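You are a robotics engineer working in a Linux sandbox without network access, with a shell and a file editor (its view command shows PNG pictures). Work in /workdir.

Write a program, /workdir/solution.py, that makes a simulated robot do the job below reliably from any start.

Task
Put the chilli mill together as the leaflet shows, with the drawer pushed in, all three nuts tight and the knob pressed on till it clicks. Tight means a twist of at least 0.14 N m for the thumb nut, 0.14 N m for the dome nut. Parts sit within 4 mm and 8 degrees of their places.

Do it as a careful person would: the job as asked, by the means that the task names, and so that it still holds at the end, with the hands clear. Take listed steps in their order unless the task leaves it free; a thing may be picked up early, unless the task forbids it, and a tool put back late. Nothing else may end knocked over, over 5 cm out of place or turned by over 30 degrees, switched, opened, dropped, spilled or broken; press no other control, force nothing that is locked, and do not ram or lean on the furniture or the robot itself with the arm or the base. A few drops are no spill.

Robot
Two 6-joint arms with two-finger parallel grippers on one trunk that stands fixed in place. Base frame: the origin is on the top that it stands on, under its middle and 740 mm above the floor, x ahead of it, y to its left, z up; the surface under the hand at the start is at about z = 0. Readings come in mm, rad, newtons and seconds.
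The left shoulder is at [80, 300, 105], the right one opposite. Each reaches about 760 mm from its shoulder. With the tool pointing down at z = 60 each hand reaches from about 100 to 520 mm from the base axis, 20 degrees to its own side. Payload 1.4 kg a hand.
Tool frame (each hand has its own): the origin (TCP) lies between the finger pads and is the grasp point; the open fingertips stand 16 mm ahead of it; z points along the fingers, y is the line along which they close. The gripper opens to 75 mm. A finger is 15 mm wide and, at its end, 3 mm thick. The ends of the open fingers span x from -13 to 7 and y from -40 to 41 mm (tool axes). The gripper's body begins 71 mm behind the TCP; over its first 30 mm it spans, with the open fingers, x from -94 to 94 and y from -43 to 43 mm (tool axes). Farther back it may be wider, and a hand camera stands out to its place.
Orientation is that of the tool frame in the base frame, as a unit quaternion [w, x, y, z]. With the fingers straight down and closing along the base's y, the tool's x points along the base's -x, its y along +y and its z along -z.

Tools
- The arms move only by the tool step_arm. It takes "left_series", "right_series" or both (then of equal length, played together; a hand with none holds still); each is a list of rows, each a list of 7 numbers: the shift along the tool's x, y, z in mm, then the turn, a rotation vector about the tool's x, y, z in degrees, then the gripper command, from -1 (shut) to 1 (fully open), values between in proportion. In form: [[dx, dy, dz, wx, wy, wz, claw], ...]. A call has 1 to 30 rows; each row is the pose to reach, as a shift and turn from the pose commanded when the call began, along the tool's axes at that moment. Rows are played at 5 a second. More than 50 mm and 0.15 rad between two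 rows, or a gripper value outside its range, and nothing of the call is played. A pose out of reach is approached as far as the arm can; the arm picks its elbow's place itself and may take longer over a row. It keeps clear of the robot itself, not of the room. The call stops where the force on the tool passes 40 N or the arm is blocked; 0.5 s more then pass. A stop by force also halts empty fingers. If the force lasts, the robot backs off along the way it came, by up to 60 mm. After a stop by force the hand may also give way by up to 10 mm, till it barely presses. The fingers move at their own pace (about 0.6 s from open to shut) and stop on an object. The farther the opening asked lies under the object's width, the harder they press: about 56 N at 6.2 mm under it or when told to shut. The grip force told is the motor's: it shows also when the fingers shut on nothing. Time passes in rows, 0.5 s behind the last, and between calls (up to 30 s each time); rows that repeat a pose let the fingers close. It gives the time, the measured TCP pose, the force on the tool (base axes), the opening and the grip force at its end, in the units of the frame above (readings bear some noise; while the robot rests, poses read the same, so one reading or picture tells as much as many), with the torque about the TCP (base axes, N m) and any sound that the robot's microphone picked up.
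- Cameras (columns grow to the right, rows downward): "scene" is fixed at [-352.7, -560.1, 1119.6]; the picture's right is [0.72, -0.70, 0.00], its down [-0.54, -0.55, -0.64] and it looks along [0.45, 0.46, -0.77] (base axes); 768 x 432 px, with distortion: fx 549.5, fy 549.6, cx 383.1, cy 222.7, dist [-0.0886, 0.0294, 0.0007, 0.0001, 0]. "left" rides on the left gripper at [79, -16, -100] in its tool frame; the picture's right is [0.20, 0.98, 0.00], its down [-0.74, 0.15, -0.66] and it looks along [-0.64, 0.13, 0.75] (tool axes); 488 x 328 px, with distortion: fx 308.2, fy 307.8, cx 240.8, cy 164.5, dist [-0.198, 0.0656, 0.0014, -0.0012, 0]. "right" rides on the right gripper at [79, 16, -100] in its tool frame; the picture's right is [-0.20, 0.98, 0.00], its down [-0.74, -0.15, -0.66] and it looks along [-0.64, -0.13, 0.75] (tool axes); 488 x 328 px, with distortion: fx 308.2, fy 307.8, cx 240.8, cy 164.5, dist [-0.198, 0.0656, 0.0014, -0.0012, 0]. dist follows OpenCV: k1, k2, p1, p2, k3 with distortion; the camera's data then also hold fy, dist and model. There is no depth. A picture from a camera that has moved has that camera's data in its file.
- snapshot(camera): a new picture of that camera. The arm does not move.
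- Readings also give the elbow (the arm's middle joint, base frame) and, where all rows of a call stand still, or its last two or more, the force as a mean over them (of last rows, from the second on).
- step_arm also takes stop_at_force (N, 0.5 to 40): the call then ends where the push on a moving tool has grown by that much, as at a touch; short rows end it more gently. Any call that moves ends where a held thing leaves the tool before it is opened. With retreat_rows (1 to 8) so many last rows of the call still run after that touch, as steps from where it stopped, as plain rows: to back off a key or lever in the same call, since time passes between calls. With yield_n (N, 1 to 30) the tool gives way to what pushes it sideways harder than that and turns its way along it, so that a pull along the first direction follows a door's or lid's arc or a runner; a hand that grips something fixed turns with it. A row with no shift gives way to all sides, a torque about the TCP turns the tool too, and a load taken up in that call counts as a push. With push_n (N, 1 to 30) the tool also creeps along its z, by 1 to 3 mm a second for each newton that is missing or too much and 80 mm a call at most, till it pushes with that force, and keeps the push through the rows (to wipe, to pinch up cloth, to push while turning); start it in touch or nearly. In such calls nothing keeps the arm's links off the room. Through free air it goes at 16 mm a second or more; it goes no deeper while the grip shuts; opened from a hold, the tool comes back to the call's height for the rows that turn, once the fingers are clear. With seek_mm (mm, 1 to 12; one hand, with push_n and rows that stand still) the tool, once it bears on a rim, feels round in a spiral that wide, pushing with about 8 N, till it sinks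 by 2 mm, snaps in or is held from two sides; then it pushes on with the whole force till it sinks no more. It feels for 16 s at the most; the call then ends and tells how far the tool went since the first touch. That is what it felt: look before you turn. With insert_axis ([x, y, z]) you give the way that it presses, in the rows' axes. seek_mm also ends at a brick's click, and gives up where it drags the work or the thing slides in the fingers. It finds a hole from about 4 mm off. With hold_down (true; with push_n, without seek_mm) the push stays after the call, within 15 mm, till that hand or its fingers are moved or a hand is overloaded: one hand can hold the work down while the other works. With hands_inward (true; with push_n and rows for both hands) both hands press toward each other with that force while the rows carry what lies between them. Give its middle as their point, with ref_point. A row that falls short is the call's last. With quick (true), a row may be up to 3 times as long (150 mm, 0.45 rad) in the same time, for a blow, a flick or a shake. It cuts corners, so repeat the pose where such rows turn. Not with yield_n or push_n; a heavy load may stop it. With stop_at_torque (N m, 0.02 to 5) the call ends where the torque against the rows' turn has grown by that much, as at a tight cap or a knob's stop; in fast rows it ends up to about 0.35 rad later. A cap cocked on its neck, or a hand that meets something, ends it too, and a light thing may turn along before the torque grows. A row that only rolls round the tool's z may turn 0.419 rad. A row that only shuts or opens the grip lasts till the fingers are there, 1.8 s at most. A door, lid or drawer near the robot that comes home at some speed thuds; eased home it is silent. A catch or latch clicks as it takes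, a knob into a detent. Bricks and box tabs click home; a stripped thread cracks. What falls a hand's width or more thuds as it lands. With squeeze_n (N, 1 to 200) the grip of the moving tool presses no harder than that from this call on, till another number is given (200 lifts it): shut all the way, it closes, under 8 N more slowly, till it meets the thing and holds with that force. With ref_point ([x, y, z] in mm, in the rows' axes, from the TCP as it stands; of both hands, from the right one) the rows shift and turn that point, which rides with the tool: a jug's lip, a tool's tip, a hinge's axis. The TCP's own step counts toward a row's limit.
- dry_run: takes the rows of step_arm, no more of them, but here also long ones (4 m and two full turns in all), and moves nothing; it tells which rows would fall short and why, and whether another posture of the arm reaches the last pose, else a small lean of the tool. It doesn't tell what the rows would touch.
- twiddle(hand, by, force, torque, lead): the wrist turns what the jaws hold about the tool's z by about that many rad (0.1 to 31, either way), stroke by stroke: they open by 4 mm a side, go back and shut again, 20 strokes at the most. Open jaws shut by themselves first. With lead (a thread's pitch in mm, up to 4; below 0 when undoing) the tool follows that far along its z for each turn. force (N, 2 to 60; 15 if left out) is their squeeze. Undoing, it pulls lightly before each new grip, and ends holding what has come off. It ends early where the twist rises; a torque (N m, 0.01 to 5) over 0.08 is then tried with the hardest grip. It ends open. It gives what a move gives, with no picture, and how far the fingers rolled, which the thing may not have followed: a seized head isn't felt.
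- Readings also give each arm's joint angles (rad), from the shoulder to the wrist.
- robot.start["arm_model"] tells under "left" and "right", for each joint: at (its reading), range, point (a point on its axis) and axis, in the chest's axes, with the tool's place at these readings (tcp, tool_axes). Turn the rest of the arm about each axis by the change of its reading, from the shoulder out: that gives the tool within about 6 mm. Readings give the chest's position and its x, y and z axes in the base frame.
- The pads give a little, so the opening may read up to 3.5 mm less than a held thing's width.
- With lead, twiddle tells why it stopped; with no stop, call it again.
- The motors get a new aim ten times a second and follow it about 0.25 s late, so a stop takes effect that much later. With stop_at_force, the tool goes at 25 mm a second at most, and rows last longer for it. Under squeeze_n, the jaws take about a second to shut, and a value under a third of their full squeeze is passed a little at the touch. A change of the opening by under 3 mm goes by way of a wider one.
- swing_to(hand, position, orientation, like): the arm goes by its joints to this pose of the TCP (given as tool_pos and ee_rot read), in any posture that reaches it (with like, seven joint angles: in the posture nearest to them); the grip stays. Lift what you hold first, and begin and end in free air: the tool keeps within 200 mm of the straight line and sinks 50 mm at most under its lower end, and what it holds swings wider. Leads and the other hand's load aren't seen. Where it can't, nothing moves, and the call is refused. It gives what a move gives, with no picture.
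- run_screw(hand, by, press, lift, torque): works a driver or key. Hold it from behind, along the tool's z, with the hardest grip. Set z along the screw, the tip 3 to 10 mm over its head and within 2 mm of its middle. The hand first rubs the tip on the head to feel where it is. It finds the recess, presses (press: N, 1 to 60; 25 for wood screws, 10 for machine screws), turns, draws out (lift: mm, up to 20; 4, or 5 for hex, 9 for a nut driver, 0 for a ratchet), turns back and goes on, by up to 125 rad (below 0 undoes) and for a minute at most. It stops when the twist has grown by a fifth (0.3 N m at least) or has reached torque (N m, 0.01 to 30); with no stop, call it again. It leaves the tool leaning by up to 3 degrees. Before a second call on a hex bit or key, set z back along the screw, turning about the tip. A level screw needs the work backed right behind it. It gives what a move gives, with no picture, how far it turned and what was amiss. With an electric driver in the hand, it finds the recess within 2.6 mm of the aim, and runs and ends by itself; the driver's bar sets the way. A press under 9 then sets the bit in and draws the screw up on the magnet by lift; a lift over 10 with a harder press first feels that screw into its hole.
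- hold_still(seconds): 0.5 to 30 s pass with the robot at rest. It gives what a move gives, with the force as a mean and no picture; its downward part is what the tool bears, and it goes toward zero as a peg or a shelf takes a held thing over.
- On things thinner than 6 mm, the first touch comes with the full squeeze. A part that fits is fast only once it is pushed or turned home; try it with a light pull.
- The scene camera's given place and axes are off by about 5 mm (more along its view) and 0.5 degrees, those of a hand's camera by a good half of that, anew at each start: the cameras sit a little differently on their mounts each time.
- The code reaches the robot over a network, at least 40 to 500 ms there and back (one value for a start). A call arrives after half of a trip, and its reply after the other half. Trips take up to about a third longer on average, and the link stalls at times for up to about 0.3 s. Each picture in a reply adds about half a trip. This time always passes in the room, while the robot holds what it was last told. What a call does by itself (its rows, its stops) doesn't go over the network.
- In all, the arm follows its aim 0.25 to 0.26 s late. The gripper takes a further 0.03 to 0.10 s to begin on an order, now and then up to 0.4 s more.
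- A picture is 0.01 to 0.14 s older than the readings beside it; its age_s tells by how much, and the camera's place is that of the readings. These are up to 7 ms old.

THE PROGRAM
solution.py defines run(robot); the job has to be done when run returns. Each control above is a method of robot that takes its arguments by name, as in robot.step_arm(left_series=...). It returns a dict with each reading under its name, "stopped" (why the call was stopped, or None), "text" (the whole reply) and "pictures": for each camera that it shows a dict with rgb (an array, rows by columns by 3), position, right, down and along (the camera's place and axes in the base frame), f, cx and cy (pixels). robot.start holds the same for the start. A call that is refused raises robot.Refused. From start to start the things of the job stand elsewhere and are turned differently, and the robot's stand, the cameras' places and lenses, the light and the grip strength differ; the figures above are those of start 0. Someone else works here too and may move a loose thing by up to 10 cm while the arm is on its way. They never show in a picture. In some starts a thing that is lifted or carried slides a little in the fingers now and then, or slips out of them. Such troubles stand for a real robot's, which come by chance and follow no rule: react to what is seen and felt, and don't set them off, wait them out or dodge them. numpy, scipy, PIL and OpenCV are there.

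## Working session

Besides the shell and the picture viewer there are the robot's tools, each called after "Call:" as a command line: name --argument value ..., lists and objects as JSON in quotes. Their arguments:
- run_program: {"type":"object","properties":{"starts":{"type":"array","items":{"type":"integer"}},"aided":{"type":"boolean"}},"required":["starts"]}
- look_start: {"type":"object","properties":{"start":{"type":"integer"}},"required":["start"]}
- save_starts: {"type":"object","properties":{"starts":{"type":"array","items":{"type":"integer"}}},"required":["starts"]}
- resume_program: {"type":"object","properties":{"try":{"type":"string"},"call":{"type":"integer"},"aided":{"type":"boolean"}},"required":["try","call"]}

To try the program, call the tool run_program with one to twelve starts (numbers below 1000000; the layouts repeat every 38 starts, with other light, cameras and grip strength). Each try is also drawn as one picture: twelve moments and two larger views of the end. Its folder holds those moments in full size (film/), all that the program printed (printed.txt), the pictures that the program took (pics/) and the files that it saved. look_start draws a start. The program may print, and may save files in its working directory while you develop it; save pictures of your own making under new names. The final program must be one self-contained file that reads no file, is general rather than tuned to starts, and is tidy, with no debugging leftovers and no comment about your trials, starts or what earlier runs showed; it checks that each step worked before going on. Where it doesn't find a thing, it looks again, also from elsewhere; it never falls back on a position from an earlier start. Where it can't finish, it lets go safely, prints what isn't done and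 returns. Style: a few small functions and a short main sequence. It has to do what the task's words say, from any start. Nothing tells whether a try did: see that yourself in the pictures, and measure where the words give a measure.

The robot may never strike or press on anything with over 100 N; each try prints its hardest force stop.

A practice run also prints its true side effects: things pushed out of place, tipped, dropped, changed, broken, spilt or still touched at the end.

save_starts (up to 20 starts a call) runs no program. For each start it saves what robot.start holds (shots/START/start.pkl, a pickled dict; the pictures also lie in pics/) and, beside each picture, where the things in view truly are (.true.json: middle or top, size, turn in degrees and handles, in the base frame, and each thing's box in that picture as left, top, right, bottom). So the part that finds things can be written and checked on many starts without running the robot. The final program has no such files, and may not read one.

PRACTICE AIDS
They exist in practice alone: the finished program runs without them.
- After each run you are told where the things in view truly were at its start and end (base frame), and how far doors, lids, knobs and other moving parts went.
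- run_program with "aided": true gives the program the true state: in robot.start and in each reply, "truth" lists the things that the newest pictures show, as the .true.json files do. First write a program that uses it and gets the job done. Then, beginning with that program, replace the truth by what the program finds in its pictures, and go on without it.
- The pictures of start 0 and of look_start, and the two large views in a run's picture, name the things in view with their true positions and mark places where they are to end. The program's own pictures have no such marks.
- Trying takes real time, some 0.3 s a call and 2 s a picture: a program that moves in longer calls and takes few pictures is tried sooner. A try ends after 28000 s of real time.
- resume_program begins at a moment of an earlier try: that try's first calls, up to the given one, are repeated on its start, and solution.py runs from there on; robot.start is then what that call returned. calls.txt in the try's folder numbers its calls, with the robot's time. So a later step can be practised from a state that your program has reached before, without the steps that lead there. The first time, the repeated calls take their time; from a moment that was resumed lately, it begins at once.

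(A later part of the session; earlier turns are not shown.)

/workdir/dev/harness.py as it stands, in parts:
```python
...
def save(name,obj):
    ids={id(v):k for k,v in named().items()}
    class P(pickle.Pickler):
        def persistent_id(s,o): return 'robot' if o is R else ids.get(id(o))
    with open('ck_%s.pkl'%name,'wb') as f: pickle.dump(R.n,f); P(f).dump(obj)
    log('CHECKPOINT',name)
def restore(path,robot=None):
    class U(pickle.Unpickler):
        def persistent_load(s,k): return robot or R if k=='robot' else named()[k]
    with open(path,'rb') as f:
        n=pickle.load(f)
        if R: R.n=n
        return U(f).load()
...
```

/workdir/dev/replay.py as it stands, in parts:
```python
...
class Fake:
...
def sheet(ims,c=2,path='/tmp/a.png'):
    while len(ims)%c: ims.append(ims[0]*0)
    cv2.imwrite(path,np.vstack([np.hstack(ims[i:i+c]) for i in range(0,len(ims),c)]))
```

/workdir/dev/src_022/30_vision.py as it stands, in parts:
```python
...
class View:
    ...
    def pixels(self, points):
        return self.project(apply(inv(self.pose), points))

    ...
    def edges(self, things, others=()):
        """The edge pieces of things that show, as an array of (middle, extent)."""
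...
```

```bash
cd /workdir/dev; cat src/80_fit.py src/90_main.py
```

```text
# ---------------------------------------------------------------- fitting

@dataclass
class Gate:
    """A height over its seat at which a part may catch, and the way in which it is worked past that."""
    height: float
    way: object = None
    radius: float = 0
    tilt: float = 0
    turn: float = 0
    depth: float = 6        # how far it can go on below


@dataclass
class Seat:
    """Where a kind of part belongs in the case's frame, and what lies on its way there."""
    kind: Kind
    place: tuple
    gates: tuple = ()
    proud: float = 0        # how high it rests before it is screwed or pressed home
    hover: float = 5


def wobble(gate, above, attempt, skid):
    """Poses over the seat that come down on a gate and circle there, low side first, making up for the skid."""
    fall = np.arange(above, 2, -3)[1:]
    row = np.arange(-len(fall), 30)
    angle = row * np.pi / (5 if gate.tilt else 3)
    vigour = np.interp(row, (2, 6, 20, 28), (0, 0.6, 1, 0)) * (1 + 0.2 * attempt)
    tilt = gate.tilt * np.interp(row, (2, 5, 18, 27), (0, 1, 1, 0))
    x, y = np.outer(skid, np.interp(row, (0, 4, 22, 29), (0, -3, -3.5, 0))) + gate.radius * vigour * [np.cos(angle), np.sin(angle)]
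    z = np.r_[fall, np.interp(range(30), (0, 4, 22, 29), (1, -3.5, -4, -gate.depth - 3))]
    return move(x, y, gate.height + z, -tilt * np.sin(angle), tilt * np.cos(angle), gate.turn * vigour * np.sin(row * np.pi / 7))


def corner_first(gate, above, attempt, skid):
    """Poses that dip one corner of a square into its pocket, drag it into the pocket's corner and set the square straight."""
    corner = np.where(skid < 0, -1, 1) * ((1, 1), (-1, -1), (1, 1), (1, -1), (-1, 1), (1, 1))[attempt]
    row = np.arange(30)
    pitch, roll = np.outer(corner * (1, -1), np.interp(row, (0, 2, 18, 24), (0, 1, 1, 0))) * gate.tilt
    x, y = (np.outer(corner, np.interp(row, (0, 2, 7, 17, 24, 29), (0, -1, -1, 2, 1.2, 0))) * gate.radius
            + np.outer(skid, np.interp(row, (6, 10, 24, 29), (0, -2, -3, 0))))
    z = np.interp(row, (0, 2, 7, 17, 24, 29), (above, 4, -2, -4.5, -7, -gate.depth - 3))
    return move(x, y, gate.height + z, roll, pitch, gate.turn * np.interp(row, (9, 12, 22, 27), (0, 1, 1, 0)) * np.sin(row * np.pi / 4))


def work_down(bench, arm, goal, seat):
    """Lower the load onto its seat through one gate after the other."""
    def height():
        return (inv(goal) @ arm.load.pose)[2, 3]

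    for gate in seat.gates:
        first = gate is seat.gates[0]
        if not gate.way:
            align(bench, arm, goal @ move(z=gate.height + 6), 2)
            continue
        for attempt in range(7):
            if height() < gate.height - 2.5:
                break
            if attempt == 6:
                raise Trouble('the %s does not go down' % seat.kind.name)
            if attempt or first or height() > gate.height + 12:
                align(bench, arm, goal @ move(z=gate.height + (seat.hover if first else 4)), 1)
            skid = (arm.skid(arm.load.pose[:3, 3]) @ goal[:3, :3])[:2]
            steer(arm, goal @ gate.way(gate, height() - gate.height, attempt, skid))
            regard_load(bench, arm)


def bring(bench, seat, goal):
    """Fetch a part and lower it onto its seat; the hand still holds it."""
    rise = seat.gates[0].height + seat.hover + 6
    carry = fetch(bench, seat.kind, lifted(goal, rise))
    travel(bench, carry.arm, carry.goal @ move(z=rise + 14) @ inv(carry.arm.grip))
    check_grip(bench, carry)
    work_down(bench, carry.arm, carry.goal, seat)
    return carry


def on_seat(part, seat):
    off = untwist(inv(seat) @ part.pose)
    return norm(off[:3]) < 3.5 and norm(off[3:5]) < 6


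def confirm(bench, part, seat, views=()):
    """Count a loose part as fitted if one of two pictures shows it at the pose of its seat."""
    part.pose, views = seat, list(views)
    for index in range(2):
        views += [close_look(bench, part.middle, views)] if index == len(views) else []
        pose, part.pose = part.pose, seat
        if not track(bench, views[index], part, 2):
            part.pose = pose
        elif on_seat(part, seat):
            bench.loose.remove(part)
            bench.fitted.append(part)
            part.pose = part.pose if part.kind is CRANK else seat
            return part
    if part.pose is seat:
        bench.forget(part)
    raise Trouble('the %s is not on its seat' % part.kind.name)


def retrace(bench, seat, goal):
    """Look for a part that was lost over its seat, where it may lie or hang on a gate."""
    for part in list(bench.lost):
        if part.kind is seat.kind and norm((part.pose - goal)[:2, 3]) < 30:
            view = close_look(bench, Thing(part.shape, goal).middle)
            heights = goal[2, 3] + np.array([0, seat.proud, *(gate.height for gate in seat.gates)])
            pose, fit = max((fit_thing(view, Thing(part.shape, guess, part.kind), spread(2, 2, 2, 3, 3, 8), bench.things())
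                             for guess in move(*goal[:2, 3], heights, yaw=heading(part.pose))), key=lambda option: option[1].support)
            if fit.support > 0.42:
                part.pose = pose
                bench.lost.remove(part)
                bench.loose.append(part)


def fit_part(bench, seat):
    """Put a part on its seat, unless a mishap has left it there."""
    goal = bench.case.pose @ move(*seat.place)
    retrace(bench, seat, goal)
    for part in locate(bench, seat.kind):
        turn = heading(part.pose) - wrap(heading(part.pose) - heading(goal), 360 / part.kind.symmetry)
        place = move(*goal[:2, 3], np.clip(part.pose[2, 3], goal[2, 3], goal[2, 3] + seat.proud), yaw=turn)
        if on_seat(part, place):
            return confirm(bench, part, place)
    carry = bring(bench, seat, goal)
    part = carry.arm.load
    let_go(bench, carry.arm)
    return confirm(bench, part, carry.goal @ move(z=seat.proud), [look(bench, carry.arm)])


def clear_lane(bench):
    """Set aside what stands in the drawer's way."""
    lane = Thing(DRAWER_LANE, bench.case.pose)
    for part in list(bench.loose):
        if part.kind is not DRAWER and lane.distance(apply(part.pose, part.shape.points)).min() < 0:
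            _, carry = choose(bench, [part], lifted(bench.case.pose @ move(z=170)), aside=True)
            if not approach(bench, part, carry):
                raise Trouble("the %s is in the drawer's way" % part.kind.name)
            take(bench, part, carry)
            set_down(bench, carry.arm, carry.goal)


def slide_in(bench, arm, home):
    """Set the drawer's rear end on the ledge, put one corner into the case and then the other."""
    rear = move(65)
    mouth = home @ move(-25)
    for side in (-1, 1, -1, 1):
        row = np.arange(30)
        x = np.interp(row, (0, 3, 9, 17, 22, 29), (-14, -12, -1, 3, 10, 28))
        y = np.interp(row, (9, 16, 20, 26), (-6, 4, 4, 0)) * side
        z = np.interp(row, (0, 4, 20, 29), (4, -2.5, -2, 0.5))
        yaw = np.interp(row, (15, 22), (-11, 0)) * side + np.interp(row, (19, 22, 29), (0, 2.5, 0)) * (-1) ** row
        poses = mouth @ move(x, y, z, yaw=yaw) @ move(pitch=np.interp(row, (16, 24), (3, 0))) @ inv(rear)
        align(bench, arm, poses[0], 1.5)
        steer(arm, poses)
        regard_load(bench, arm)
        if (inv(mouth) @ arm.load.pose @ rear)[0, 3] > 15:
            return
    raise Trouble('the drawer does not go in')


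def push_home(bench, drawer, home):
    """Push the drawer in by its pull with shut fingers."""
    start, end = (pose @ move(-66) for pose in (drawer.pose @ move(-3), home @ move(8)))
    tools, own = grips(PULL)
    side, *grip = cheapest(bench.stance_costs(PULL, [end, start, move(z=30) @ start], without(bench.obstacles(), drawer), own))
    arm, tool = bench.arms[side], tools[tuple(grip)]
    arm.set_opening(0)
    travel(bench, arm, move(z=30) @ start @ tool)
    look(bench, arm)
    arm.settle(arm.line(start @ tool))
    arm.follow(arm.line(end @ move(4) @ tool, 25))
    arm.follow(arm.line(move(z=10) @ end @ move(-20) @ tool))


def fit_drawer(bench, seat):
    home = bench.case.pose @ move(*seat.place)
    drawer = locate(bench, DRAWER)[0]
    if norm((inv(home) @ drawer.pose)[:3, 3] - (-35, 0, 0)) > 45 or abs((drawer.pose - home)[2, 3]) > 7:
        clear_lane(bench)
        carry = fetch(bench, DRAWER, home @ move([-64, -103, -103], [0, 18, -18], [0, 5, 5], yaw=[0, -11, 11]))
        arm, drawer = carry.arm, carry.arm.load
        travel(bench, arm, home @ move(-104, 0, 20) @ inv(arm.grip))
        check_grip(bench, carry)
        slide_in(bench, arm, home)
        let_go(bench, arm)
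        track(bench, look(bench, arm), drawer, 3)
    push_home(bench, drawer, home)
    drawer.pose = home
    if not track(bench, close_look(bench, apply(home, np.array([[-45, 0, 22]]))[0]), drawer, 3):
        bench.forget(drawer)
        raise Trouble('the drawer is not seen in the case')
    if (inv(home) @ drawer.pose)[0, 3] < -2.5:
        raise Trouble('the drawer is not pushed in')
    drawer.pose = home
    bench.loose.remove(drawer)
    bench.fitted.append(drawer)


def best_stroke(bench, kind, pose, obstacles):
    """The arm and the tool poses, in the nut's frame, of the longest clockwise turn that there is room for."""
    tools, own = grips(kind)
    costs = bench.stance_costs(kind, [pose] * 3, obstacles, 1.5 * own) + BLOCKED * np.array([bool(arm.load) for arm in bench.arms])[:, None, None, None]
    worst = np.maximum.accumulate([np.roll(costs, steps, 1) for steps in range(19)])
    steps, side, *grip = cheapest(worst + 80 / (np.arange(19) + 0.01)[:, None, None, None, None])
    if worst[(steps, side, *grip)] >= BLOCKED or steps < 3:
        raise Trouble('there is no room to turn the %s' % kind.name)
    return bench.arms[side], move(yaw=-np.linspace(0, 10 * steps, steps // 2 + 2)) @ tools[tuple(grip)]


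def stroke(arm, turn, width):
    """Open, swing back, grip lightly and turn along these joint rows."""
    back = turn[np.argmin(norm(turn - arm.read, axis=1))::-1]
    aims = arm.ahead(np.concatenate([[arm.read], back, [turn[0]] * 4, turn[1:]]))
    claws = np.where(np.arange(len(aims)) < len(back) + 3, 2 * (width + 9) / OPEN - 1, -1)
    return arm.command(aims, claws, squeeze_n=14, quick=True)


def nut_height(bench, arm, nut, goal):
    """How far over its seat a new picture shows the nut."""
    bench.fitted.remove(nut)
    view = look(bench, arm)
    pose, fit = fit_thing(view, nut, spread(1, 1, 1.5, 0.5, 0.5, 1), bench.things())
    bench.fitted.append(nut)
    if fit.support > 0.3:
        nut.pose = goal @ move(z=(inv(goal) @ pose)[2, 3])
    return (inv(goal) @ nut.pose)[2, 3]


def screw_down(bench, nut, goal):
    """Run a nut down in light, quick strokes, then tighten it till two slow ones in a row meet the torque."""
    arm, tools = best_stroke(bench, nut.kind, goal, without(bench.obstacles(), nut))
    height, width = (inv(goal) @ nut.pose)[2, 3], nut.kind.width
    arm.set_opening(width + 14)
    travel(bench, arm, goal @ move(z=height + 15) @ tools[0] @ move(z=-25))
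    look(bench, arm)
    arm.settle(arm.line(goal @ move(z=height) @ tools[0]))
    for count in range(60):
        reply = stroke(arm, arm.nearest(goal @ move(z=height - 0.3) @ tools), width)
        if count % 2 or height < 2.5 or reply['stopped']:
            height = nut_height(bench, arm, nut, goal)
        if height < 1.2 or abs(arm.opening + 1 - width) > 5:
            break
    angles = np.arange(2, min((len(tools) - 2) * 20, 110), 3.0)
    tight = 0
    for _ in range(16):
        pose = goal @ move(z=max(height - 0.3, 0))
        turn = arm.nearest(pose @ tools)
        arm.set_opening(width + 10)
        arm.follow(turn[np.argmin(norm(turn - arm.read, axis=1))::-1])
        height = nut_height(bench, arm, nut, goal)
        arm.settle(arm.line(pose @ tools[0]))
        arm.set_opening(0, squeeze_n=200)
        if abs(arm.opening + 1 - width) > 5:
            break
        reply = arm.follow(arm.nearest(pose @ move(yaw=-angles) @ tools[0]), stop_at_torque=0.25)
        tight = tight + 1 if reply['stopped'] and abs(arm.opening + 1 - width) < 5 else 0
        if tight == 2:
            break
    let_go(bench, arm)
    if tight < 2 or nut_height(bench, arm, nut, goal) > 2.5:
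        raise Trouble('the %s does not get tight' % nut.kind.name)


def fitted_at(bench, seat):
    """The part on a seat, fitted now if it is not there yet."""
    place = bench.case.pose @ move(*seat.place)
    there = [part for part in bench.fitted if part.kind is seat.kind and norm((part.pose - place)[:3, 3]) < 15]
    return there[0] if there else fit_part(bench, seat)


def fit_thumb_nut(bench, seat):
    screw_down(bench, fitted_at(bench, seat), bench.case.pose @ move(*seat.place))


def crank_pin(bench):
    """The crank, and the pose of its pin's foot."""
    crank = next(part for part in bench.fitted if part.kind is CRANK)
    return crank, move(*bench.case.pose[:2, 3], crank.pose[2, 3], yaw=heading(crank.pose)) @ move(y=-78.1)


def fit_dome_nut(bench, seat):
    """The spindle turns freely, so the right hand holds the crank while the left one screws."""
    nut, goal = fitted_at(bench, seat), bench.case.pose @ move(*seat.place)
    (crank, pin), (tools, own), holder = crank_pin(bench), grips(CRANK_PIN), bench.arms[1]
    turning = [Thing(HAND, goal @ move(z=20, yaw=yaw) @ move(pitch=150)) for yaw in (-20, -90)]
    costs = bench.stance_costs(CRANK_PIN, [pin], without(bench.obstacles(), crank) + turning, own, dip=-0.3)[1]
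    if costs.min() >= BLOCKED:
        raise Trouble('the crank cannot be held')
    tool = tools[cheapest(costs)]
    holder.set_opening(30)
    travel(bench, holder, move(z=15) @ pin @ tool @ move(z=-30))
    track(bench, look(bench, holder), crank, 4)
    holder.settle(holder.line(crank_pin(bench)[1] @ tool))
    holder.set_opening(0, squeeze_n=200)
    holder.load, holder.grip = crank, inv(holder.tool) @ crank.pose
    if not 3 < holder.opening < 16:
        raise Trouble('the crank cannot be held')
    screw_down(bench, nut, goal)
    let_go(bench, holder)
    track(bench, look(bench, holder), crank, 4)


def press(arm, force):
    """Press the load straight down with a force, then ease off."""
    here = arm.read
    strain = arm.strain(here, arm.load.pose[:3, 3], (0, 0, -force))
    shares = np.array([0.3, 0.6, 0.8, 1, 1, 1, 0.5, 0])[:, None]
    return arm.command(here + shares * strain + arm.lead(here, shares * np.clip(strain / 0.01, -1, 1)))


def press_home(bench, arm, goal):
    """Press the knob on till it is heard to snap, or is seen to be home after a firm press."""
    for force in (6, 12, 18, 24, 30):
        snapped = press(arm, force).get('heard') in ('snap', 'click')
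        regard_load(bench, arm)
        if (arm.load.pose - goal)[2, 3] < (3 if snapped else 1.5 if force > 12 else -np.inf):
            return
    raise Trouble('the knob does not click')


def turn_crank(bench, arm):
    """Turn the crank by the knob in the hand till it points as in the leaflet."""
    crank, axis = crank_pin(bench)[0], bench.case.pose
    for _ in range(6):
        x, y = (inv(axis) @ arm.load.pose)[:2, 3]
        angle = np.degrees(np.arctan2(x, -y))
        crank.pose = axis @ move(z=(crank.pose - axis)[2, 3], yaw=angle)
        if abs(angle) < 0.8:
            return
        arc = axis @ move(yaw=-np.linspace(0, angle, int(abs(angle) / 1.5) + 3)) @ inv(axis) @ arm.load.pose
        arm.settle(arm.nearest(move(*(arc - arm.load.pose)[:, :3, 3].T) @ arm.tool, arm.grip[:3, 3]))
        regard_load(bench, arm)


def fit_knob(bench, seat):
    """Put the knob on its pin, or grip it there if a mishap has left it so; press it on and set the crank."""
    goal = crank_pin(bench)[1] @ move(z=5.4)
    retrace(bench, seat, goal)
    knob = locate(bench, KNOB)[0]
    if norm((knob.pose - goal)[:3, 3]) < 12:
        _, carry = choose(bench, [knob], lifted(goal))
        if not approach(bench, knob, carry):
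            raise Trouble('the knob is not on its pin')
        grasp(bench, knob, carry)
    else:
        carry = bring(bench, seat, goal)
    arm, knob = carry.arm, carry.arm.load
    try:
        press_home(bench, arm, goal)
        turn_crank(bench, arm)
    finally:
        let_go(bench, arm)
    confirm(bench, knob, bench.case.pose @ move(*seat.place, yaw=heading(knob.pose)), [look(bench, arm)])


# ---------------------------------------------------------------- the job

STEPS = (
    (fit_drawer, Seat(DRAWER, (-30, 0, 21.5))),
    (fit_part, Seat(SPINDLE, (0, 0, 66), (Gate(6.3, wobble, 2.5, 6),), hover=12)),
    (fit_part, Seat(RING, (0, 0, 72.3), (Gate(116), Gate(7.2, corner_first, 2.5, 5, 4, depth=7)))),
    (fit_part, Seat(HOPPER, (0, 0, 79.8), (Gate(109), Gate(18.5, wobble, 4.5, depth=19)))),
    (fit_thumb_nut, Seat(NUT, (0, 66, 84.3), (Gate(13.7, wobble, 3.5),), proud=7)),
    (fit_thumb_nut, Seat(NUT, (0, -66, 84.3), (Gate(13.7, wobble, 3.5),), proud=7)),
    (fit_part, Seat(LID, (0, 0, 132.4), (Gate(55.5, wobble, 2, depth=18), Gate(33, wobble, 3, depth=20), Gate(5.5, wobble, 3, 2, depth=5)))),
    (fit_part, Seat(SPACER, (0, 0, 153.3), (Gate(34.6, wobble, 2, depth=18), Gate(12.3, wobble, 3, depth=13)))),
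    (fit_part, Seat(CRANK, (0, 0, 164.3), (Gate(23.6, wobble, 3, depth=10), Gate(11.1, wobble, 2.5, 2, 12, 11)))),
    (fit_dome_nut, Seat(DOME, (0, 0, 177), (Gate(10.9, wobble, 3.5),), proud=6)),
    (fit_knob, Seat(KNOB, (0, -78.1, 169.7), (Gate(20.5, wobble, 3.5, depth=12),))),
)


def attempt(bench, step, *arguments):
    """Try a step and tell whether it worked; if not, get ready for a new try."""
    try:
        step(bench, *arguments)
        return True
    except Trouble as trouble:
        print(trouble)
        with suppress(Trouble):
            recover(bench)
        return False


def inspect(bench, done):
    """After a mishap, check the part fitted last if it is one that can fall off."""
    if bench.fitted and (bench.fitted[-1].kind is SPINDLE or len(bench.fitted) > done):
        bench.loose.append(bench.fitted.pop())
        confirm(bench, bench.loose[-1], bench.loose[-1].pose)


def assemble(bench):
    """Work through the steps, going back if a fitted part has fallen off; tell how many are done."""
    done, mishaps = 0, [0] * len(STEPS)
    while done < len(STEPS) and max(mishaps) < 8:
        if attempt(bench, *STEPS[done]):
            done += 1
        else:
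            mishaps[done] += 1
            attempt(bench, inspect, done)
            done = min(done, len(bench.fitted))
    return done


def run(robot):
    bench, done = Bench(robot), 0
    if attempt(bench, survey) or attempt(bench, survey):
        done = assemble(bench)
        for arm in bench.arms:
            attempt(bench, make_room, arm)
    left = [seat.kind.name for _, seat in STEPS[done:]]
    print('not done: ' + ', '.join(left) if left else 'the mill is put together')
```

```bash
cd /workdir/dev; cat harness.py exp.py cases.py replay.py truth.py g.sh z.py cl.py ed.py build.py lint.py
```

```text
import os,sys,pickle,time,io
import numpy as np, cv2
import mill
np.set_printoptions(precision=2,suppress=True,linewidth=170)
class Rec:
    def __init__(s,robot,n0=0):
        s._r=robot; s.start=robot.start; s.Refused=robot.Refused; s.n=n0; s.f=open('log.pkl','wb'); s.t0=time.time(); s.c0=time.process_time(); s.sim=robot.start.get('time',0); s.pic=None; s.out=open('out.txt','w',buffering=1)
        pickle.dump(('start',{},robot.start,0),s.f); os.makedirs('ov',exist_ok=True)
    def __getattr__(s,n):
        f=getattr(s._r,n)
        def g(**k):
            flush(); t=time.time(); r=f(**k); s.n+=1; s.sim=r.get('time',s.sim); s.last=r
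            q=dict(r)
            if 'pictures' in q: q['pictures']={c:{a:(b if a!='rgb' else cv2.imencode('.png',b)[1]) for a,b in p.items()} for c,p in q['pictures'].items()}
            pickle.dump((n,k,q,time.time()-t),s.f); s.f.flush()
            if r.get('stopped'): log('STOP',n,r['stopped'])
            ex=extra(r)
            if ex and n!='snapshot': log('  text:',ex)
            return r
        return g
def extra(r):
    return ' | '.join(l for l in r.get('text','').split('\n') if l and not l.startswith(('left_','right_','time:','chest','head pan','left joints','right joints')))[:400]
def load(p):
    out=[]
    with open(p+'/log.pkl','rb') as f:
        while True:
            try: e=pickle.load(f)
            except (EOFError,pickle.UnpicklingError): return out
            for q in e[2].get('pictures',{}).values():
                if q['rgb'].ndim<3: q['rgb']=cv2.imdecode(q['rgb'],1)
            out.append(e)
R=None; OV={}
def log(*a):
    if R is None: print(*a)
    else: print('[%d %.0fs]'%(R.n,R.sim),*[('%.2f'%x if isinstance(x,float) else x) for x in a],file=R.out)
def flush():
    for v,n,items in OV.values(): cv2.imwrite('ov/%03d.jpg'%n,overlay(v,items),[1,88])
    OV.clear()
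def overlay(v,items,k=2):
    im=cv2.resize((255*(v.rgb[...,::-1]/255)**.75).astype(np.uint8),None,fx=k,fy=k,interpolation=cv2.INTER_CUBIC)
    for uv,s in items:
        for p in ((uv+.5)*k-.5).round().astype(int):
            if 0<=p[0]<im.shape[1] and 0<=p[1]<im.shape[0]: im[p[1],p[0]]=(0,255,0) if s>.3 else (0,0,255)
    return im[::-1,::-1] if v.size[0]<600 else im
def mark(view,pts,s=1):
    OV.setdefault(id(view),(view,R.n if R else 0,[]))[2].append((view.pixels(pts),s))
_fit=mill.fit_edges
QUIET=[False]
def fit_edges(view,edges,pivot,prior,guesses=2,start=None):
    f=_fit(view,edges,pivot,prior,guesses,start)
    if R and len(edges) and not QUIET[0] and (start is not None or sys._getframe(1).f_code.co_name!='fit_thing'):
        mark(view,mill.apply(pivot@mill.twist(f.twist)@mill.inv(pivot),edges[:,0]),f.support)
    return f
mill.fit_edges=fit_edges
def named():
    d={k:v for k,v in vars(mill).items() if isinstance(v,(mill.Shape,mill.Kind))}
    d.update({k+'.shape':v.shape for k,v in d.items() if isinstance(v,mill.Kind)}); return d
def save(name,obj):
    ids={id(v):k for k,v in named().items()}
    class P(pickle.Pickler):
        def persistent_id(s,o): return 'robot' if o is R else ids.get(id(o))
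    with open('ck_%s.pkl'%name,'wb') as f: pickle.dump(R.n,f); P(f).dump(obj)
    log('CHECKPOINT',name)
def restore(path,robot=None):
    class U(pickle.Unpickler):
        def persistent_load(s,k): return robot or R if k=='robot' else named()[k]
    with open(path,'rb') as f:
        n=pickle.load(f)
        if R: R.n=n
        return U(f).load()
def begin(robot):
    global R; R=Rec(robot); return R
def end():
    flush(); print('calls',R.n,'sim %.0f real %.0f cpu %.0f'%(R.sim,time.time()-R.t0,time.process_time()-R.c0))
def trace(*names):
    """log calls of mill functions"""
    def wrapf(n,f):
        def g(*a,**k):
            r=f(*a,**k); log(n,[x.kind.name for x in a if isinstance(x,mill.Thing) and x.kind],'->',r if not isinstance(r,mill.Carry) else '%s %.1f tilt %.0f az %.0f'%(r.arm.side,r.cost,180-mill.lean(r.tool),np.degrees(np.arctan2(*(-(r.goal@r.tool)[1::-1,0]))))); return r
        return g
    for n in names: setattr(mill,n,wrapf(n,getattr(mill,n)))
_ft=mill.fit_thing
def fit_thing(view,thing,*a,**k):
    p,f=_ft(view,thing,*a,**k)
    if not QUIET[0]: log('   fit',thing.kind.name if thing.kind else '','s%d l%d'%(100*f.support,f.length),f.twist,'at',p[:3,3],'lean %.1f yaw %.1f'%(mill.lean(p),mill.heading(p)))
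    return p,f
mill.fit_thing=fit_thing
_sight=mill.Arm.sight
def sight(s,*a,**k):
    f=_sight(s,*a,**k)
    if f.length: log('   sight',s.side,'s%d l%d'%(100*f.support,f.length),f.twist)
    return f
mill.Arm.sight=sight
def state(a,tag=''):
    r=R.last; log(tag,'tcp',a.tool[:3,3],'w',a.opening,'F',np.array(r.get(a.side+'_contact_force',[])),'T',np.array(r.get(a.side+'_wrist_torque',[])),*(('load',a.load.pose[:3,3],'lean %.1f'%mill.lean(a.load.pose)) if a.load else ()))
def truth(name):
    for t in R.last.get('truth',[]):
        if name in t['name']: log('   TRUTH',t['name'],t['centre'],t['yaw'],t['tilt'])
_settle=mill.Arm.settle
def settle(s,path,*a,**k):
    n=R.n; _settle(s,path,*a,**k); log('     settle',R.n-n,'miss',(s.forward(s.read)-s.forward(path[-1]))[:3,3],'slack %.2f'%s.slack(s.read).min())
mill.Arm.settle=settle
START=int(os.getcwd().split('start')[-1].split('_')[0]) if 'runs/' in os.getcwd() else None
import harness as H; from harness import log,state
import traceback,time
H.trace('plan','approach')
from truth import *
TRUE={}
def tru(*names):
    return ' '.join('%s%s y%d t%d'%(t['name'].split()[-1],np.array(t['centre']),t['yaw'],t['tilt']) for t in H.R.last.get('truth',[]) if (not names or any(n in t['name'] for n in names)) and t['name'] in NAMES and (t['centre'][2]>65 or names and names[0] in t['name']))
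def spy(name,after=None,before=None,quiet=False):
    f=getattr(mill,name)
    def g(*a,**k):
        if before: before(*a)
        q=H.QUIET[0]; H.QUIET[0]=q or quiet
        try: r=f(*a,**k)
        finally: H.QUIET[0]=q
        if after: after(r,*a)
        return r
    g.__name__=name; setattr(mill,name,g); mill.STEPS=tuple((g if s is f else s,seat) for s,seat in mill.STEPS)
def desc(p): return '%s %s lean %.0f'%(p.kind.name,p.middle.round(),lean(p.pose))
def recog(r,b,v,bare,*a):
    for p in b.loose: H.mark(v,v.edges([p],b.things())[:,0])
    for s in r: H.mark(v,s+np.random.randn(200,3)*2,0)
    log('recognise',len(r),'left; missing',[k.name for k in b.missing()])
spy('find_mill',lambda r,b: log('MILL',untwist(b.case.pose)),quiet=True)
spy('recognise',recog,quiet=True)
spy('identify',lambda r,b,v,s,t: log('   identify',s.round(),t,'->',desc(r[0]),'%.2f'%r[1]) if r[1]>.4 else 0,quiet=True)
spy('close_look',before=lambda b,p,*a: log('close_look',p.round()))
spy('search',lambda r,b,d: log('SEARCHED',[desc(p) for p in b.loose],'missing',[k.name for k in b.missing()]))
spy('nut_height',lambda r,b,a,n,g: log('HEIGHT %.1f'%r,tru('nut','crank')))
spy('stroke',lambda r,a,t,w: log('   stroke T',np.array(r[a.side+'_wrist_torque']),'w',a.opening))
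spy('best_stroke',lambda r,*a: log('best_stroke',r[0].side,len(r[1]),'tilt %.0f'%(180-lean(r[1][0]))))
spy('regard_load',lambda r,b,a: log('  load',a.load.kind.name,untwist(inv(b.case.pose)@a.load.pose),tru(a.load.kind.name.split()[-1],'spindle')))
spy('press',lambda r,a,F: log('press',F,r[a.side+'_contact_force']))

spy('let_go',lambda r,b,a: log('let go',a.tool[:3,3]))
spy('confirm',lambda r,b,*a: log('CONFIRMED',r.kind.name,tru()))

spy('track',lambda r,b,v,p,s: log('  NOT TRACKED',p.kind.name) if not r else 0)
LIMIT=[1e9]
def attempt(b,f,*a):
    name=f.__name__
    if a and isinstance(a[0],Seat): i=[s for _,s in mill.STEPS].index(a[0]); name='%d %s'%(i,a[0].kind.name); H.save(str(i) if not os.path.exists('ck_%d.pkl'%i) else '%d_%d'%(i,H.R.n),b)
    if H.R.sim>LIMIT[0] and f.__name__!='make_room': raise Over
    log('STEP',name)
    try: f(b,*a); log('DONE',name); return True
    except Trouble as e:
        log('TROUBLE',e); print(name,':',e)
        try: mill.recover(b)
        except Trouble as e: log('TROUBLE in recover',e); print('recover:',e)
mill.attempt=attempt
import os
def main(robot,limit=1e9,ck=None,first=0,last=99):
    R=H.begin(robot); LIMIT[0]=limit
    try:
        if not ck: mill.STEPS=mill.STEPS[:last+1]; mill.run(R)
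        else:
            b=H.restore(ck)
            for f,seat in mill.STEPS[first:last+1]:
                if not any(attempt(b,f,seat) or (attempt(b,mill.inspect,[s for _,s in mill.STEPS].index(seat)) and False) for _ in range(3)): break
            for a in b.arms: mill.make_room(b,a)
    except Over: print('OVER TIME')
    except Exception: log(traceback.format_exc()); print(traceback.format_exc()[-600:])
    finally: H.end()
"""collect close views of loose parts with their true tilt"""
from replay import *
import pickle,re
class Cam(Fake):
    Refused=Exception
    def snapshot(s,camera): return s.rep
def cks(d):
    out=[]
    for f in glob.glob(d+'/ck_*.pkl'): out.append((pickle.load(open(f,'rb')),f))
    return sorted(out)
def upgrade(b):
    b.vain_searches=0
    for a in b.arms:
        if not hasattr(a,'parked'): a.parked=a.nearest(move(*a.base, yaw=55 * np.sign(a.base[1])) @ move(170, 0, 250, pitch=160))
        if not hasattr(a,'barred'): a.barred=[]
    return b
def view_at(d,L,n):
    R=Cam(L[0][2]); ck=cks(d); b=upgrade(H.restore(([f for m,f in ck if m<=n] or [ck[0][1]])[-1],R))
    for name,k,rep,_ in L[max(0,n-12):n+1]:
        for a in b.arms:
            if a.side+'_ee_rot' in rep:
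                a.read=a.inverse(frame(Rotation.from_quat(np.roll(rep[a.side+'_ee_rot'],-1)).as_matrix(),rep[a.side+'_tool_pos'])); a.opening=rep[a.side+'_width']
    R.rep=L[n][2]; a=b.arms[L[n][1]['camera']=='right']; a.load=None
    return b,a,look(b,a)
def log_of(d):
    out=[]
    with open(d+'/log.pkl','rb') as f:
        while True:
            try: out.append(pickle.load(f))
            except Exception: return out
def decode(L,n):
    for q in L[n][2].get('pictures',{}).values():
        if q['rgb'].ndim<3: q['rgb']=cv2.imdecode(q['rgb'],1)
if __name__=='__main__':
  H.log=lambda *a:0; os.makedirs('/tmp/cases',exist_ok=True); os.chdir('/tmp/cases')
  for d in sys.argv[1:]:
    if not cks(d): continue
    L=log_of(d); txt=open(d+'/out.txt').read(); ns=set(); tag=d.split('/')[-1].replace('start','')
    for m in re.finditer(r'\[(\d+) \d+s\] approach',txt):
        n=int(m[1])
        while L[n][0]!='snapshot': n-=1
        ns.add(n)
    for m in re.finditer(r'\[(\d+) \d+s\] close_look',txt):
        n=int(m[1])+1
        while n<len(L) and L[n][0]!='snapshot': n+=1
        if n<len(L): ns.add(n)
    for n in sorted(ns):
        if L[n][1]['camera']=='scene': continue
        pic=L[n][2]['pictures'][L[n][1]['camera']]; eye=np.array(pic['position']); T=L[n][2].get('truth',[])
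        ts=[t for t in T if t['name'] in NAMES and norm(t['centre']-eye)<260 and (t['centre'][2]<50 or t['tilt']>20 or t['name']=='burr spindle' and t['centre'][2]<80) and unit(t['centre']-eye)@pic['along']>.9]
        if not ts: continue
        decode(L,n); b,a,v=view_at(d,L,n)
        case=[t for e in L[:40] for t in e[2].get('truth',[]) if t['name']=='mill case'][0]
        off=b.case.pose[:3,3]-np.array(case['centre'])-(5.5,0,-49)
        v.rgb=None; v.__dict__.pop('gradients',0); v.__dict__.pop('grain',0); v.smooth=np.float16(v.smooth)
        for t in ts: H.save('%s_%d_%s_t%d'%(tag,n,t['name'].replace(' ','-'),t['tilt']),None) if 0 else None
        b.robot=None
        for x in b.arms: x.robot=None
        H.save('%s_%d'%(tag,n),(b,v,ts,off))
import sys,glob,os; sys.path.insert(0,'/workdir/dev')
import harness as H, mill
from mill import *
from truth import *
class Fake:
    def __init__(s,start): s.start=start
def rundir(r): return sorted(glob.glob('/workdir/runs/%s'%r.replace('_','_start',1)))[0]
def replay(r,upto=10**9):
    """yields (n, bench, arm, view, truth) for each hand snapshot; bench holds the truth of the start"""
    L=H.load(rundir(r)); start=L[0][2]; b=Bench(Fake(start)); s=int(r.split('_')[1])
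    from_truth(b,(start.get('truth') or [])+shot_truth(s%38))
    for n,(name,k,rep,_) in enumerate(L):
        if n>upto: break
        for a in b.arms:
            if a.side+'_ee_rot' in rep:
                a.read=a.inverse(frame(Rotation.from_quat(np.roll(rep[a.side+'_ee_rot'],-1)).as_matrix(),rep[a.side+'_tool_pos'])); a.opening=rep[a.side+'_width']
        if name=='snapshot' and k['camera']!='scene':
            a=b.arms[k['camera']=='right']; v=View(rep['pictures'][a.side]); a.read=a.inverse(v.pose@inv(a.stated_mount)); a.anchor(v)
            yield n,b,a,v,rep.get('truth',[])
def sheet(ims,c=2,path='/tmp/a.png'):
    while len(ims)%c: ims.append(ims[0]*0)
    cv2.imwrite(path,np.vstack([np.hstack(ims[i:i+c]) for i in range(0,len(ims),c)]))
import json,glob,numpy as np
import mill; from mill import *
NAMES={'burr ring':(RING,(0,0,9)),'burr spindle':(SPINDLE,(0,0,61)),'crank knob':(KNOB,(0,0,18)),'dome nut':(DOME,(0,0,10)),'hopper lid':(LID,(0,0,10.5)),'mill crank':(CRANK,(0,-37.5,13)),'mill drawer':(DRAWER,(5.6,0,21)),'mill hopper':(HOPPER,(0,0,29)),'spacer ring':(SPACER,(0,0,5.5)),'thumb nut':(NUT,(0,0,7.5))}
def shot_truth(s):
    out=[]
    for f in sorted(glob.glob(f'/workdir/shots/{s}/pics/*.true.json')):
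        out+=json.load(open(f))['things']
    return out
def from_truth(b,truth):
    seen=set(); b.loose=[]
    for t in truth:
        key=(t['name'],*np.round(t['centre']))
        if key in seen: continue
        seen.add(key); P=move(*t['centre'],yaw=wrap(t['yaw']+90))
        if t['name']=='mill case': b.case=Thing(CASE,P@move(5.5,0,-49))
        elif 'board' in t['name']: b.board=Thing(BOARD,P@move(z=-5))
        elif t['name'] in NAMES:
            k,c=NAMES[t['name']]
            if t.get('tilt'): P=move(*t['centre'])@move(pitch=-t['tilt'])@move(yaw=wrap(t['yaw']+90))
            b.loose.append(Thing(k.shape,P@move(*-np.array(c)),k))
        elif 'dish' in t['name']: b.clutter.append(Thing(Shape(box(-62,62,-100,100,0,35),step=50),move(*t['centre'][:2])))
#!/bin/bash
# g.sh RUN lo hi keep-pattern
f=$(ls -d /workdir/runs/${1/_/_start} | head -1)/out.txt
awk -v lo=$2 -v hi=$3 '{n=substr($1,2)+0} n>=lo&&n<=hi' $f | grep -E "${4:-.}" | sed -E 's/ [0-9]+s\]/]/; s/([0-9]\.[0-9])[0-9]/\1/g; s/\. /  /g; s/\.\]/]/g; s/ +/ /g; s/\[ /[/g; s/ \]/]/g' | cut -c1-${5:-170}
"""z.py run:id[,x,y,w] ...  crops of overlays"""
import sys,glob,cv2,numpy as np
ims=[]
for a in sys.argv[1:]:
    r,rest=a.split(':'); v=[int(x) for x in rest.split(',')]; run=sorted(glob.glob('/workdir/runs/%s'%r.replace('_','_start',1)))[-1]
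    im=cv2.imread(run+'/ov/%03d.jpg'%v[0])
    if im is None: im=cv2.resize(cv2.imread(glob.glob(run+'/pics/%03d_*.png'%v[0])[0])[::-1,::-1],None,fx=2,fy=2,interpolation=cv2.INTER_CUBIC)
    if len(v)>1: x,y,w=v[1:]; h=w*3//4; x=int(np.clip(x-w//2,0,im.shape[1]-w)); y=int(np.clip(y-h//2,0,im.shape[0]-h)); im=im[y:y+h,x:x+w]
    else: im=im[:,50:926]
    im=cv2.resize(im,(500,375),interpolation=cv2.INTER_AREA if im.shape[1]>500 else cv2.INTER_CUBIC); cv2.putText(im,a,(3,16),0,.5,(0,255,255),1); ims.append(im)
c=min(3,len(ims))
while len(ims)%c: ims.append(ims[0]*0)
cv2.imwrite('/tmp/a.png',np.vstack([np.hstack(ims[i:i+c]) for i in range(0,len(ims),c)]))
"""cl.py run lo hi : raw calls"""
import sys; sys.path.insert(0,'/workdir/dev')
from replay import *
import pickle
def calls(r):
    L=[]
    with open(r+'/log.pkl','rb') as f:
        while True:
            try: e=pickle.load(f)
            except Exception: break
            if L: e[2].pop('pictures',None)
            L.append(e)
    return L
def pose(rep,s): return frame(Rotation.from_quat(np.roll(rep[s+'_ee_rot'],-1)).as_matrix(),rep[s+'_tool_pos'])
if __name__=='__main__':
  np.set_printoptions(precision=1)
  for spec in sys.argv[1:]:
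    r,lo,hi=spec.split(':'); L=calls(rundir(r)); b=Bench(Fake(L[0][2])); cmd={s:pose(L[0][2],s) for s in ('left','right')}; print(r)
    for n,(name,k,rep,_) in enumerate(L[:int(hi)+1]):
        if name=='snapshot' or n==0: continue
        s=k.get('hand') or ('left' if 'left_series' in k else 'right'); a=b.arms[s=='right']
        if name=='swing_to': cmd[s]=frame(Rotation.from_quat(np.roll(k['orientation'],-1)).as_matrix(),k['position'])
        elif name=='step_arm': cmd[s]=cmd[s]@twist(k[s+'_series'][-1][:6])
        if n>=int(lo) and s+'_ee_rot' in rep:
            P=pose(rep,s); q=a.inverse(P); print(n,s[0],len(k.get(s+'_series',[])),'at',P[:3,3],'off',(P-cmd[s])[:3,3],((q-a.inverse(cmd[s]))*1000).round(0).astype(int),'F',np.array(rep[s+'_contact_force']),'w',rep[s+'_width'],'slack %.2f'%a.slack(q).min(),(rep['stopped'] or '')[:40])
        if rep.get('stopped'): cmd[s]=pose(rep,s)
def sub(f,a,b,n=1):
    p='/workdir/dev/src/'+f; s=open(p).read(); assert a in s,(f,a); open(p,'w').write(s.replace(a,b))
def func(f,name,new):
    """replace a top-level function or a method"""
    import re
    p='/workdir/dev/src/'+f; s=open(p).read(); m=re.search(r'^( *)def %s\('%name,s,re.M); ind=m.group(1)
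    e=re.compile(r'^( {0,%d}\S)'%len(ind),re.M).search(s,s.index('\n',m.start())+1); end=e.start() if e else len(s)
    old=s[m.start():end]; tail=old[len(old.rstrip('\n')):]
    open(p,'w').write(s[:m.start()]+(new.strip('\n')+tail if new else '')+s[end:])
import glob
open('/workdir/dev/mill.py','w').write(''.join(open(f).read() for f in sorted(glob.glob('/workdir/dev/src/*.py'))).rstrip()+'\n')
import ast,builtins,sys
src=open('/workdir/dev/mill.py').read(); t=ast.parse(src); import mill
names={n.id for n in ast.walk(t) if isinstance(n,ast.Name) and isinstance(n.ctx,ast.Load)}
stored={n.id for n in ast.walk(t) if isinstance(n,ast.Name) and isinstance(n.ctx,ast.Store)}|{n.arg for n in ast.walk(t) if isinstance(n,ast.arg)}|{n.name for n in ast.walk(t) if isinstance(n,(ast.FunctionDef,ast.ExceptHandler))}
print('undefined',names-stored-set(dir(builtins))-set(dir(mill)))
attrs={n.attr for n in ast.walk(t) if isinstance(n,ast.Attribute)}
print('unused',[n for n in list(dir(mill))+[f.name for f in ast.walk(t) if isinstance(f,ast.FunctionDef)] if n not in names|attrs and not n.startswith('__')])
import symtable
def walk(s):
    for c in s.get_children():
        for y in c.get_symbols():
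            if y.is_global() and y.get_name() not in dir(mill) and y.get_name() not in dir(builtins): print('bad global',c.get_name(),y.get_name())
        walk(c)
walk(symtable.symtable(src,'m','exec')); print(len(src.splitlines()),'lines; longest',max(map(len,src.splitlines())))
```

```bash
cd /workdir/dev; python - <<'E'
s=open('cases.py').read()
s=s.replace("        H.save('%s_%d'%(tag,n),(b,v,ts,off))","        H.R=type('R',(),{'n':0})(); H.save('%s_%d'%(tag,n),(b,v,ts,off)); H.R=None")
open('cases.py','w').write(s)
E
ls -d ../runs/02[0-2]_* | wc -l; ls ../runs | tail -40 | tr '\n' ' '; df -h /tmp /workdir | cat
export OPENBLAS_NUM_THREADS=1
(timeout 500 python cases.py $(ls -d /workdir/runs/022_start*) > /tmp/c1.txt 2>&1 &) ; timeout 500 python cases.py $(ls -d /workdir/runs/020_start*) > /tmp/c2.txt 2>&1; sleep 5; tail -5 /tmp/c1.txt /tmp/c2.txt; ls /tmp/cases | wc -l
```

```text
30
019_start15 019_start20 019_start22 019_start27 019_start30 019_start31 019_start35 019_start37 019_start7 019_start9 020_start40 020_start42 020_start43 020_start47 020_start48 020_start50 020_start54 020_start59 020_start62 020_start65 020_start66 020_start71 021_start0 021_start1 021_start2 021_start3 021_start4 021_start5 022_start103 022_start107 022_start113 022_start42 022_start47 022_start48 022_start50 022_start62 022_start66 022_start71 022_start77 022_start89 Filesystem      Size  Used Avail Use% Mounted on
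/dev/vda        252G  6.2G   75G   8% /
/dev/vda        252G  6.2G   75G   8% /
421tail: option used in invalid context -- 5
```

```bash
cd /workdir/dev; cat /tmp/c1.txt /tmp/c2.txt | tail -n 10; pgrep -f cases.py; export OPENBLAS_NUM_THREADS=1; (timeout 550 python cases.py $(ls -d /workdir/runs/019_start*) > /tmp/c1.txt 2>&1 &) ; timeout 500 python cases.py $(ls -d /workdir/runs/021_start* /workdir/runs/018_start*) > /tmp/c2.txt 2>&1; while pgrep -f cases.py >/dev/null; do sleep 2; done; cat /tmp/c1.txt /tmp/c2.txt | tail -n 10; ls /tmp/cases | wc -l
cat > ts.py <<'E'
from cases import *
import collections
def allcases():
    for f in sorted(glob.glob('/tmp/cases/ck_*.pkl')):
        b,v,ts,off=H.restore(f,Fake(None)); v.smooth=np.float32(v.smooth); v.rgb=v.smooth
        yield f[14:-4],b,v,ts,off
if __name__=='__main__':
    c=collections.defaultdict(list)
    for tag,b,v,ts,off in allcases():
        for t in ts:
            if t['tilt']>12: c[t['name']].append('%s:t%d z%d'%(tag,t['tilt'],t['centre'][2]))
    for k in c: print(k,len(c[k]),c[k])
E
python ts.py
```

```text
  File "/workdir/dev/cases.py", line 52, in <module>
    decode(L,n); b,a,v=view_at(d,L,n)
                       ~~~~~~~^^^^^^^
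  File "/workdir/dev/cases.py", line 24, in view_at
    return b,a,look(b,a)
               ~~~~^^^^^
  File "/workdir/dev/mill.py", line 1075, in look
    view.near = bench.fixtures() + arm.twin.body() + arm.body()[:1]
                                   ^^^^^^^^
AttributeError: 'Arm' object has no attribute 'twin'
421
spacer ring 3 ['020_40_500:t30 z13', '020_43_483:t27 z12', '022_107_515:t25 z12']
thumb nut 16 ['020_43_323:t17 z10', '020_62_338:t90 z12', '020_62_354:t90 z12', '020_62_360:t90 z12', '020_62_390:t90 z22', '020_62_409:t90 z22', '020_62_416:t90 z22', '020_62_43:t90 z12', '022_113_355:t17 z10', '022_42_331:t90 z22', '022_42_339:t90 z22', '022_62_37:t90 z12', '022_62_41:t90 z12', '022_77_269:t56 z11', '022_77_282:t56 z11', '022_77_40:t57 z11']
burr ring 33 ['020_47_127:t15 z15', '020_47_157:t15 z15', '020_47_174:t15 z15', '020_47_185:t15 z15', '020_71_231:t90 z108', '020_71_236:t90 z108', '020_71_238:t90 z108', '020_71_240:t90 z108', '020_71_242:t90 z108', '020_71_281:t90 z108', '020_71_293:t90 z108', '020_71_338:t90 z108', '020_71_344:t90 z108', '020_71_346:t90 z108', '020_71_401:t90 z108', '020_71_454:t90 z108', '020_71_456:t90 z108', '020_71_498:t90 z108', '020_71_506:t90 z108', '020_71_513:t90 z108', '020_71_527:t97 z108', '020_71_544:t95 z90', '020_71_574:t95 z90', '020_71_576:t95 z90', '020_71_597:t95 z90', '020_71_649:t95 z90', '020_71_698:t95 z90', '020_71_736:t113 z78', '020_71_775:t180 z19', '020_71_777:t180 z19', '020_71_795:t180 z19', '022_113_131:t19 z14', '022_47_96:t15 z15']
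mill crank 6 ['020_47_633:t177 z21', '020_47_635:t177 z21', '020_47_640:t177 z21', '020_47_650:t177 z21', '020_47_679:t90 z58', '020_47_731:t90 z58']
burr spindle 39 ['020_48_177:t90 z96', '020_48_179:t90 z96', '020_48_181:t90 z96', '020_48_218:t90 z96', '020_48_236:t90 z96', '020_48_292:t90 z96', '020_48_303:t90 z96', '020_48_320:t90 z96', '020_50_371:t90 z96', '020_50_419:t90 z96', '020_50_460:t90 z96', '020_50_512:t90 z96', '020_71_231:t81 z101', '020_71_238:t81 z101', '020_71_240:t81 z101', '020_71_242:t81 z101', '020_71_281:t81 z101', '020_71_293:t81 z101', '020_71_338:t81 z101', '020_71_344:t81 z101', '020_71_346:t81 z101', '020_71_401:t81 z101', '020_71_454:t81 z101', '020_71_456:t81 z101', '020_71_498:t81 z101', '020_71_506:t81 z101', '020_71_513:t81 z101', '020_71_527:t81 z100', '020_71_542:t90 z96', '020_71_544:t90 z96', '020_71_574:t90 z96', '020_71_576:t90 z96', '020_71_597:t90 z96', '020_71_647:t90 z96', '020_71_649:t90 z96', '020_71_698:t90 z96', '020_71_775:t85 z29', '020_71_785:t85 z29', '020_71_795:t85 z29']
hopper lid 5 ['020_54_37:t13 z15', '020_65_33:t14 z16', '022_103_32:t14 z16', '022_50_436:t22 z19', '022_50_456:t16 z17']
dome nut 4 ['022_107_617:t122 z12', '022_107_665:t149 z11', '022_50_592:t87 z22', '022_89_577:t28 z14']
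```

```bash
cd /workdir/dev; cat > crop.py <<'E'
from ts import *
def case(tag):
    b,v,ts,off=H.restore('/tmp/cases/ck_%s.pkl'%tag,Fake(None)); v.smooth=np.float32(v.smooth); v.rgb=v.smooth; return b,v,ts,off
def crop(v,p,things=(),b=None,w=110,k=4,label=''):
    u=v.pixels(np.array([p]))[0]; M=np.float32([[k,0,-k*(u[0]-w/2)],[0,k,-k*(u[1]-w/2)]])
    im=cv2.warpAffine((255*(v.smooth[...,::-1].clip(0)/255)**.7).astype(np.uint8),M,(w*k,w*k),flags=cv2.INTER_CUBIC)
    for t in things:
        for q in v.pixels(v.edges([t])[:,0]): cv2.circle(im,tuple(np.int32(np.round(M@[*q,1])).tolist()),1,(0,255,0),-1)
    im=im[::-1,::-1].copy(); cv2.putText(im,label,(3,16),0,.5,(0,255,255),1); return im
if __name__=='__main__':
    ims=[]
    for a in sys.argv[1:]:
        tag,name=a.split(':'); b,v,ts,off=case(tag)
        for t in ts:
            if name in t['name']: ims.append(crop(v,t['centre']+off,label='%s t%d'%(tag,t['tilt']),w=100,k=4))
    sheet(ims,4)
E
python crop.py 022_107_617:dome 022_107_665:dome 022_50_592:dome 022_89_577:dome 020_62_338:thumb 020_62_390:thumb 022_77_269:thumb 022_42_331:thumb
```

```text
(no output)
```

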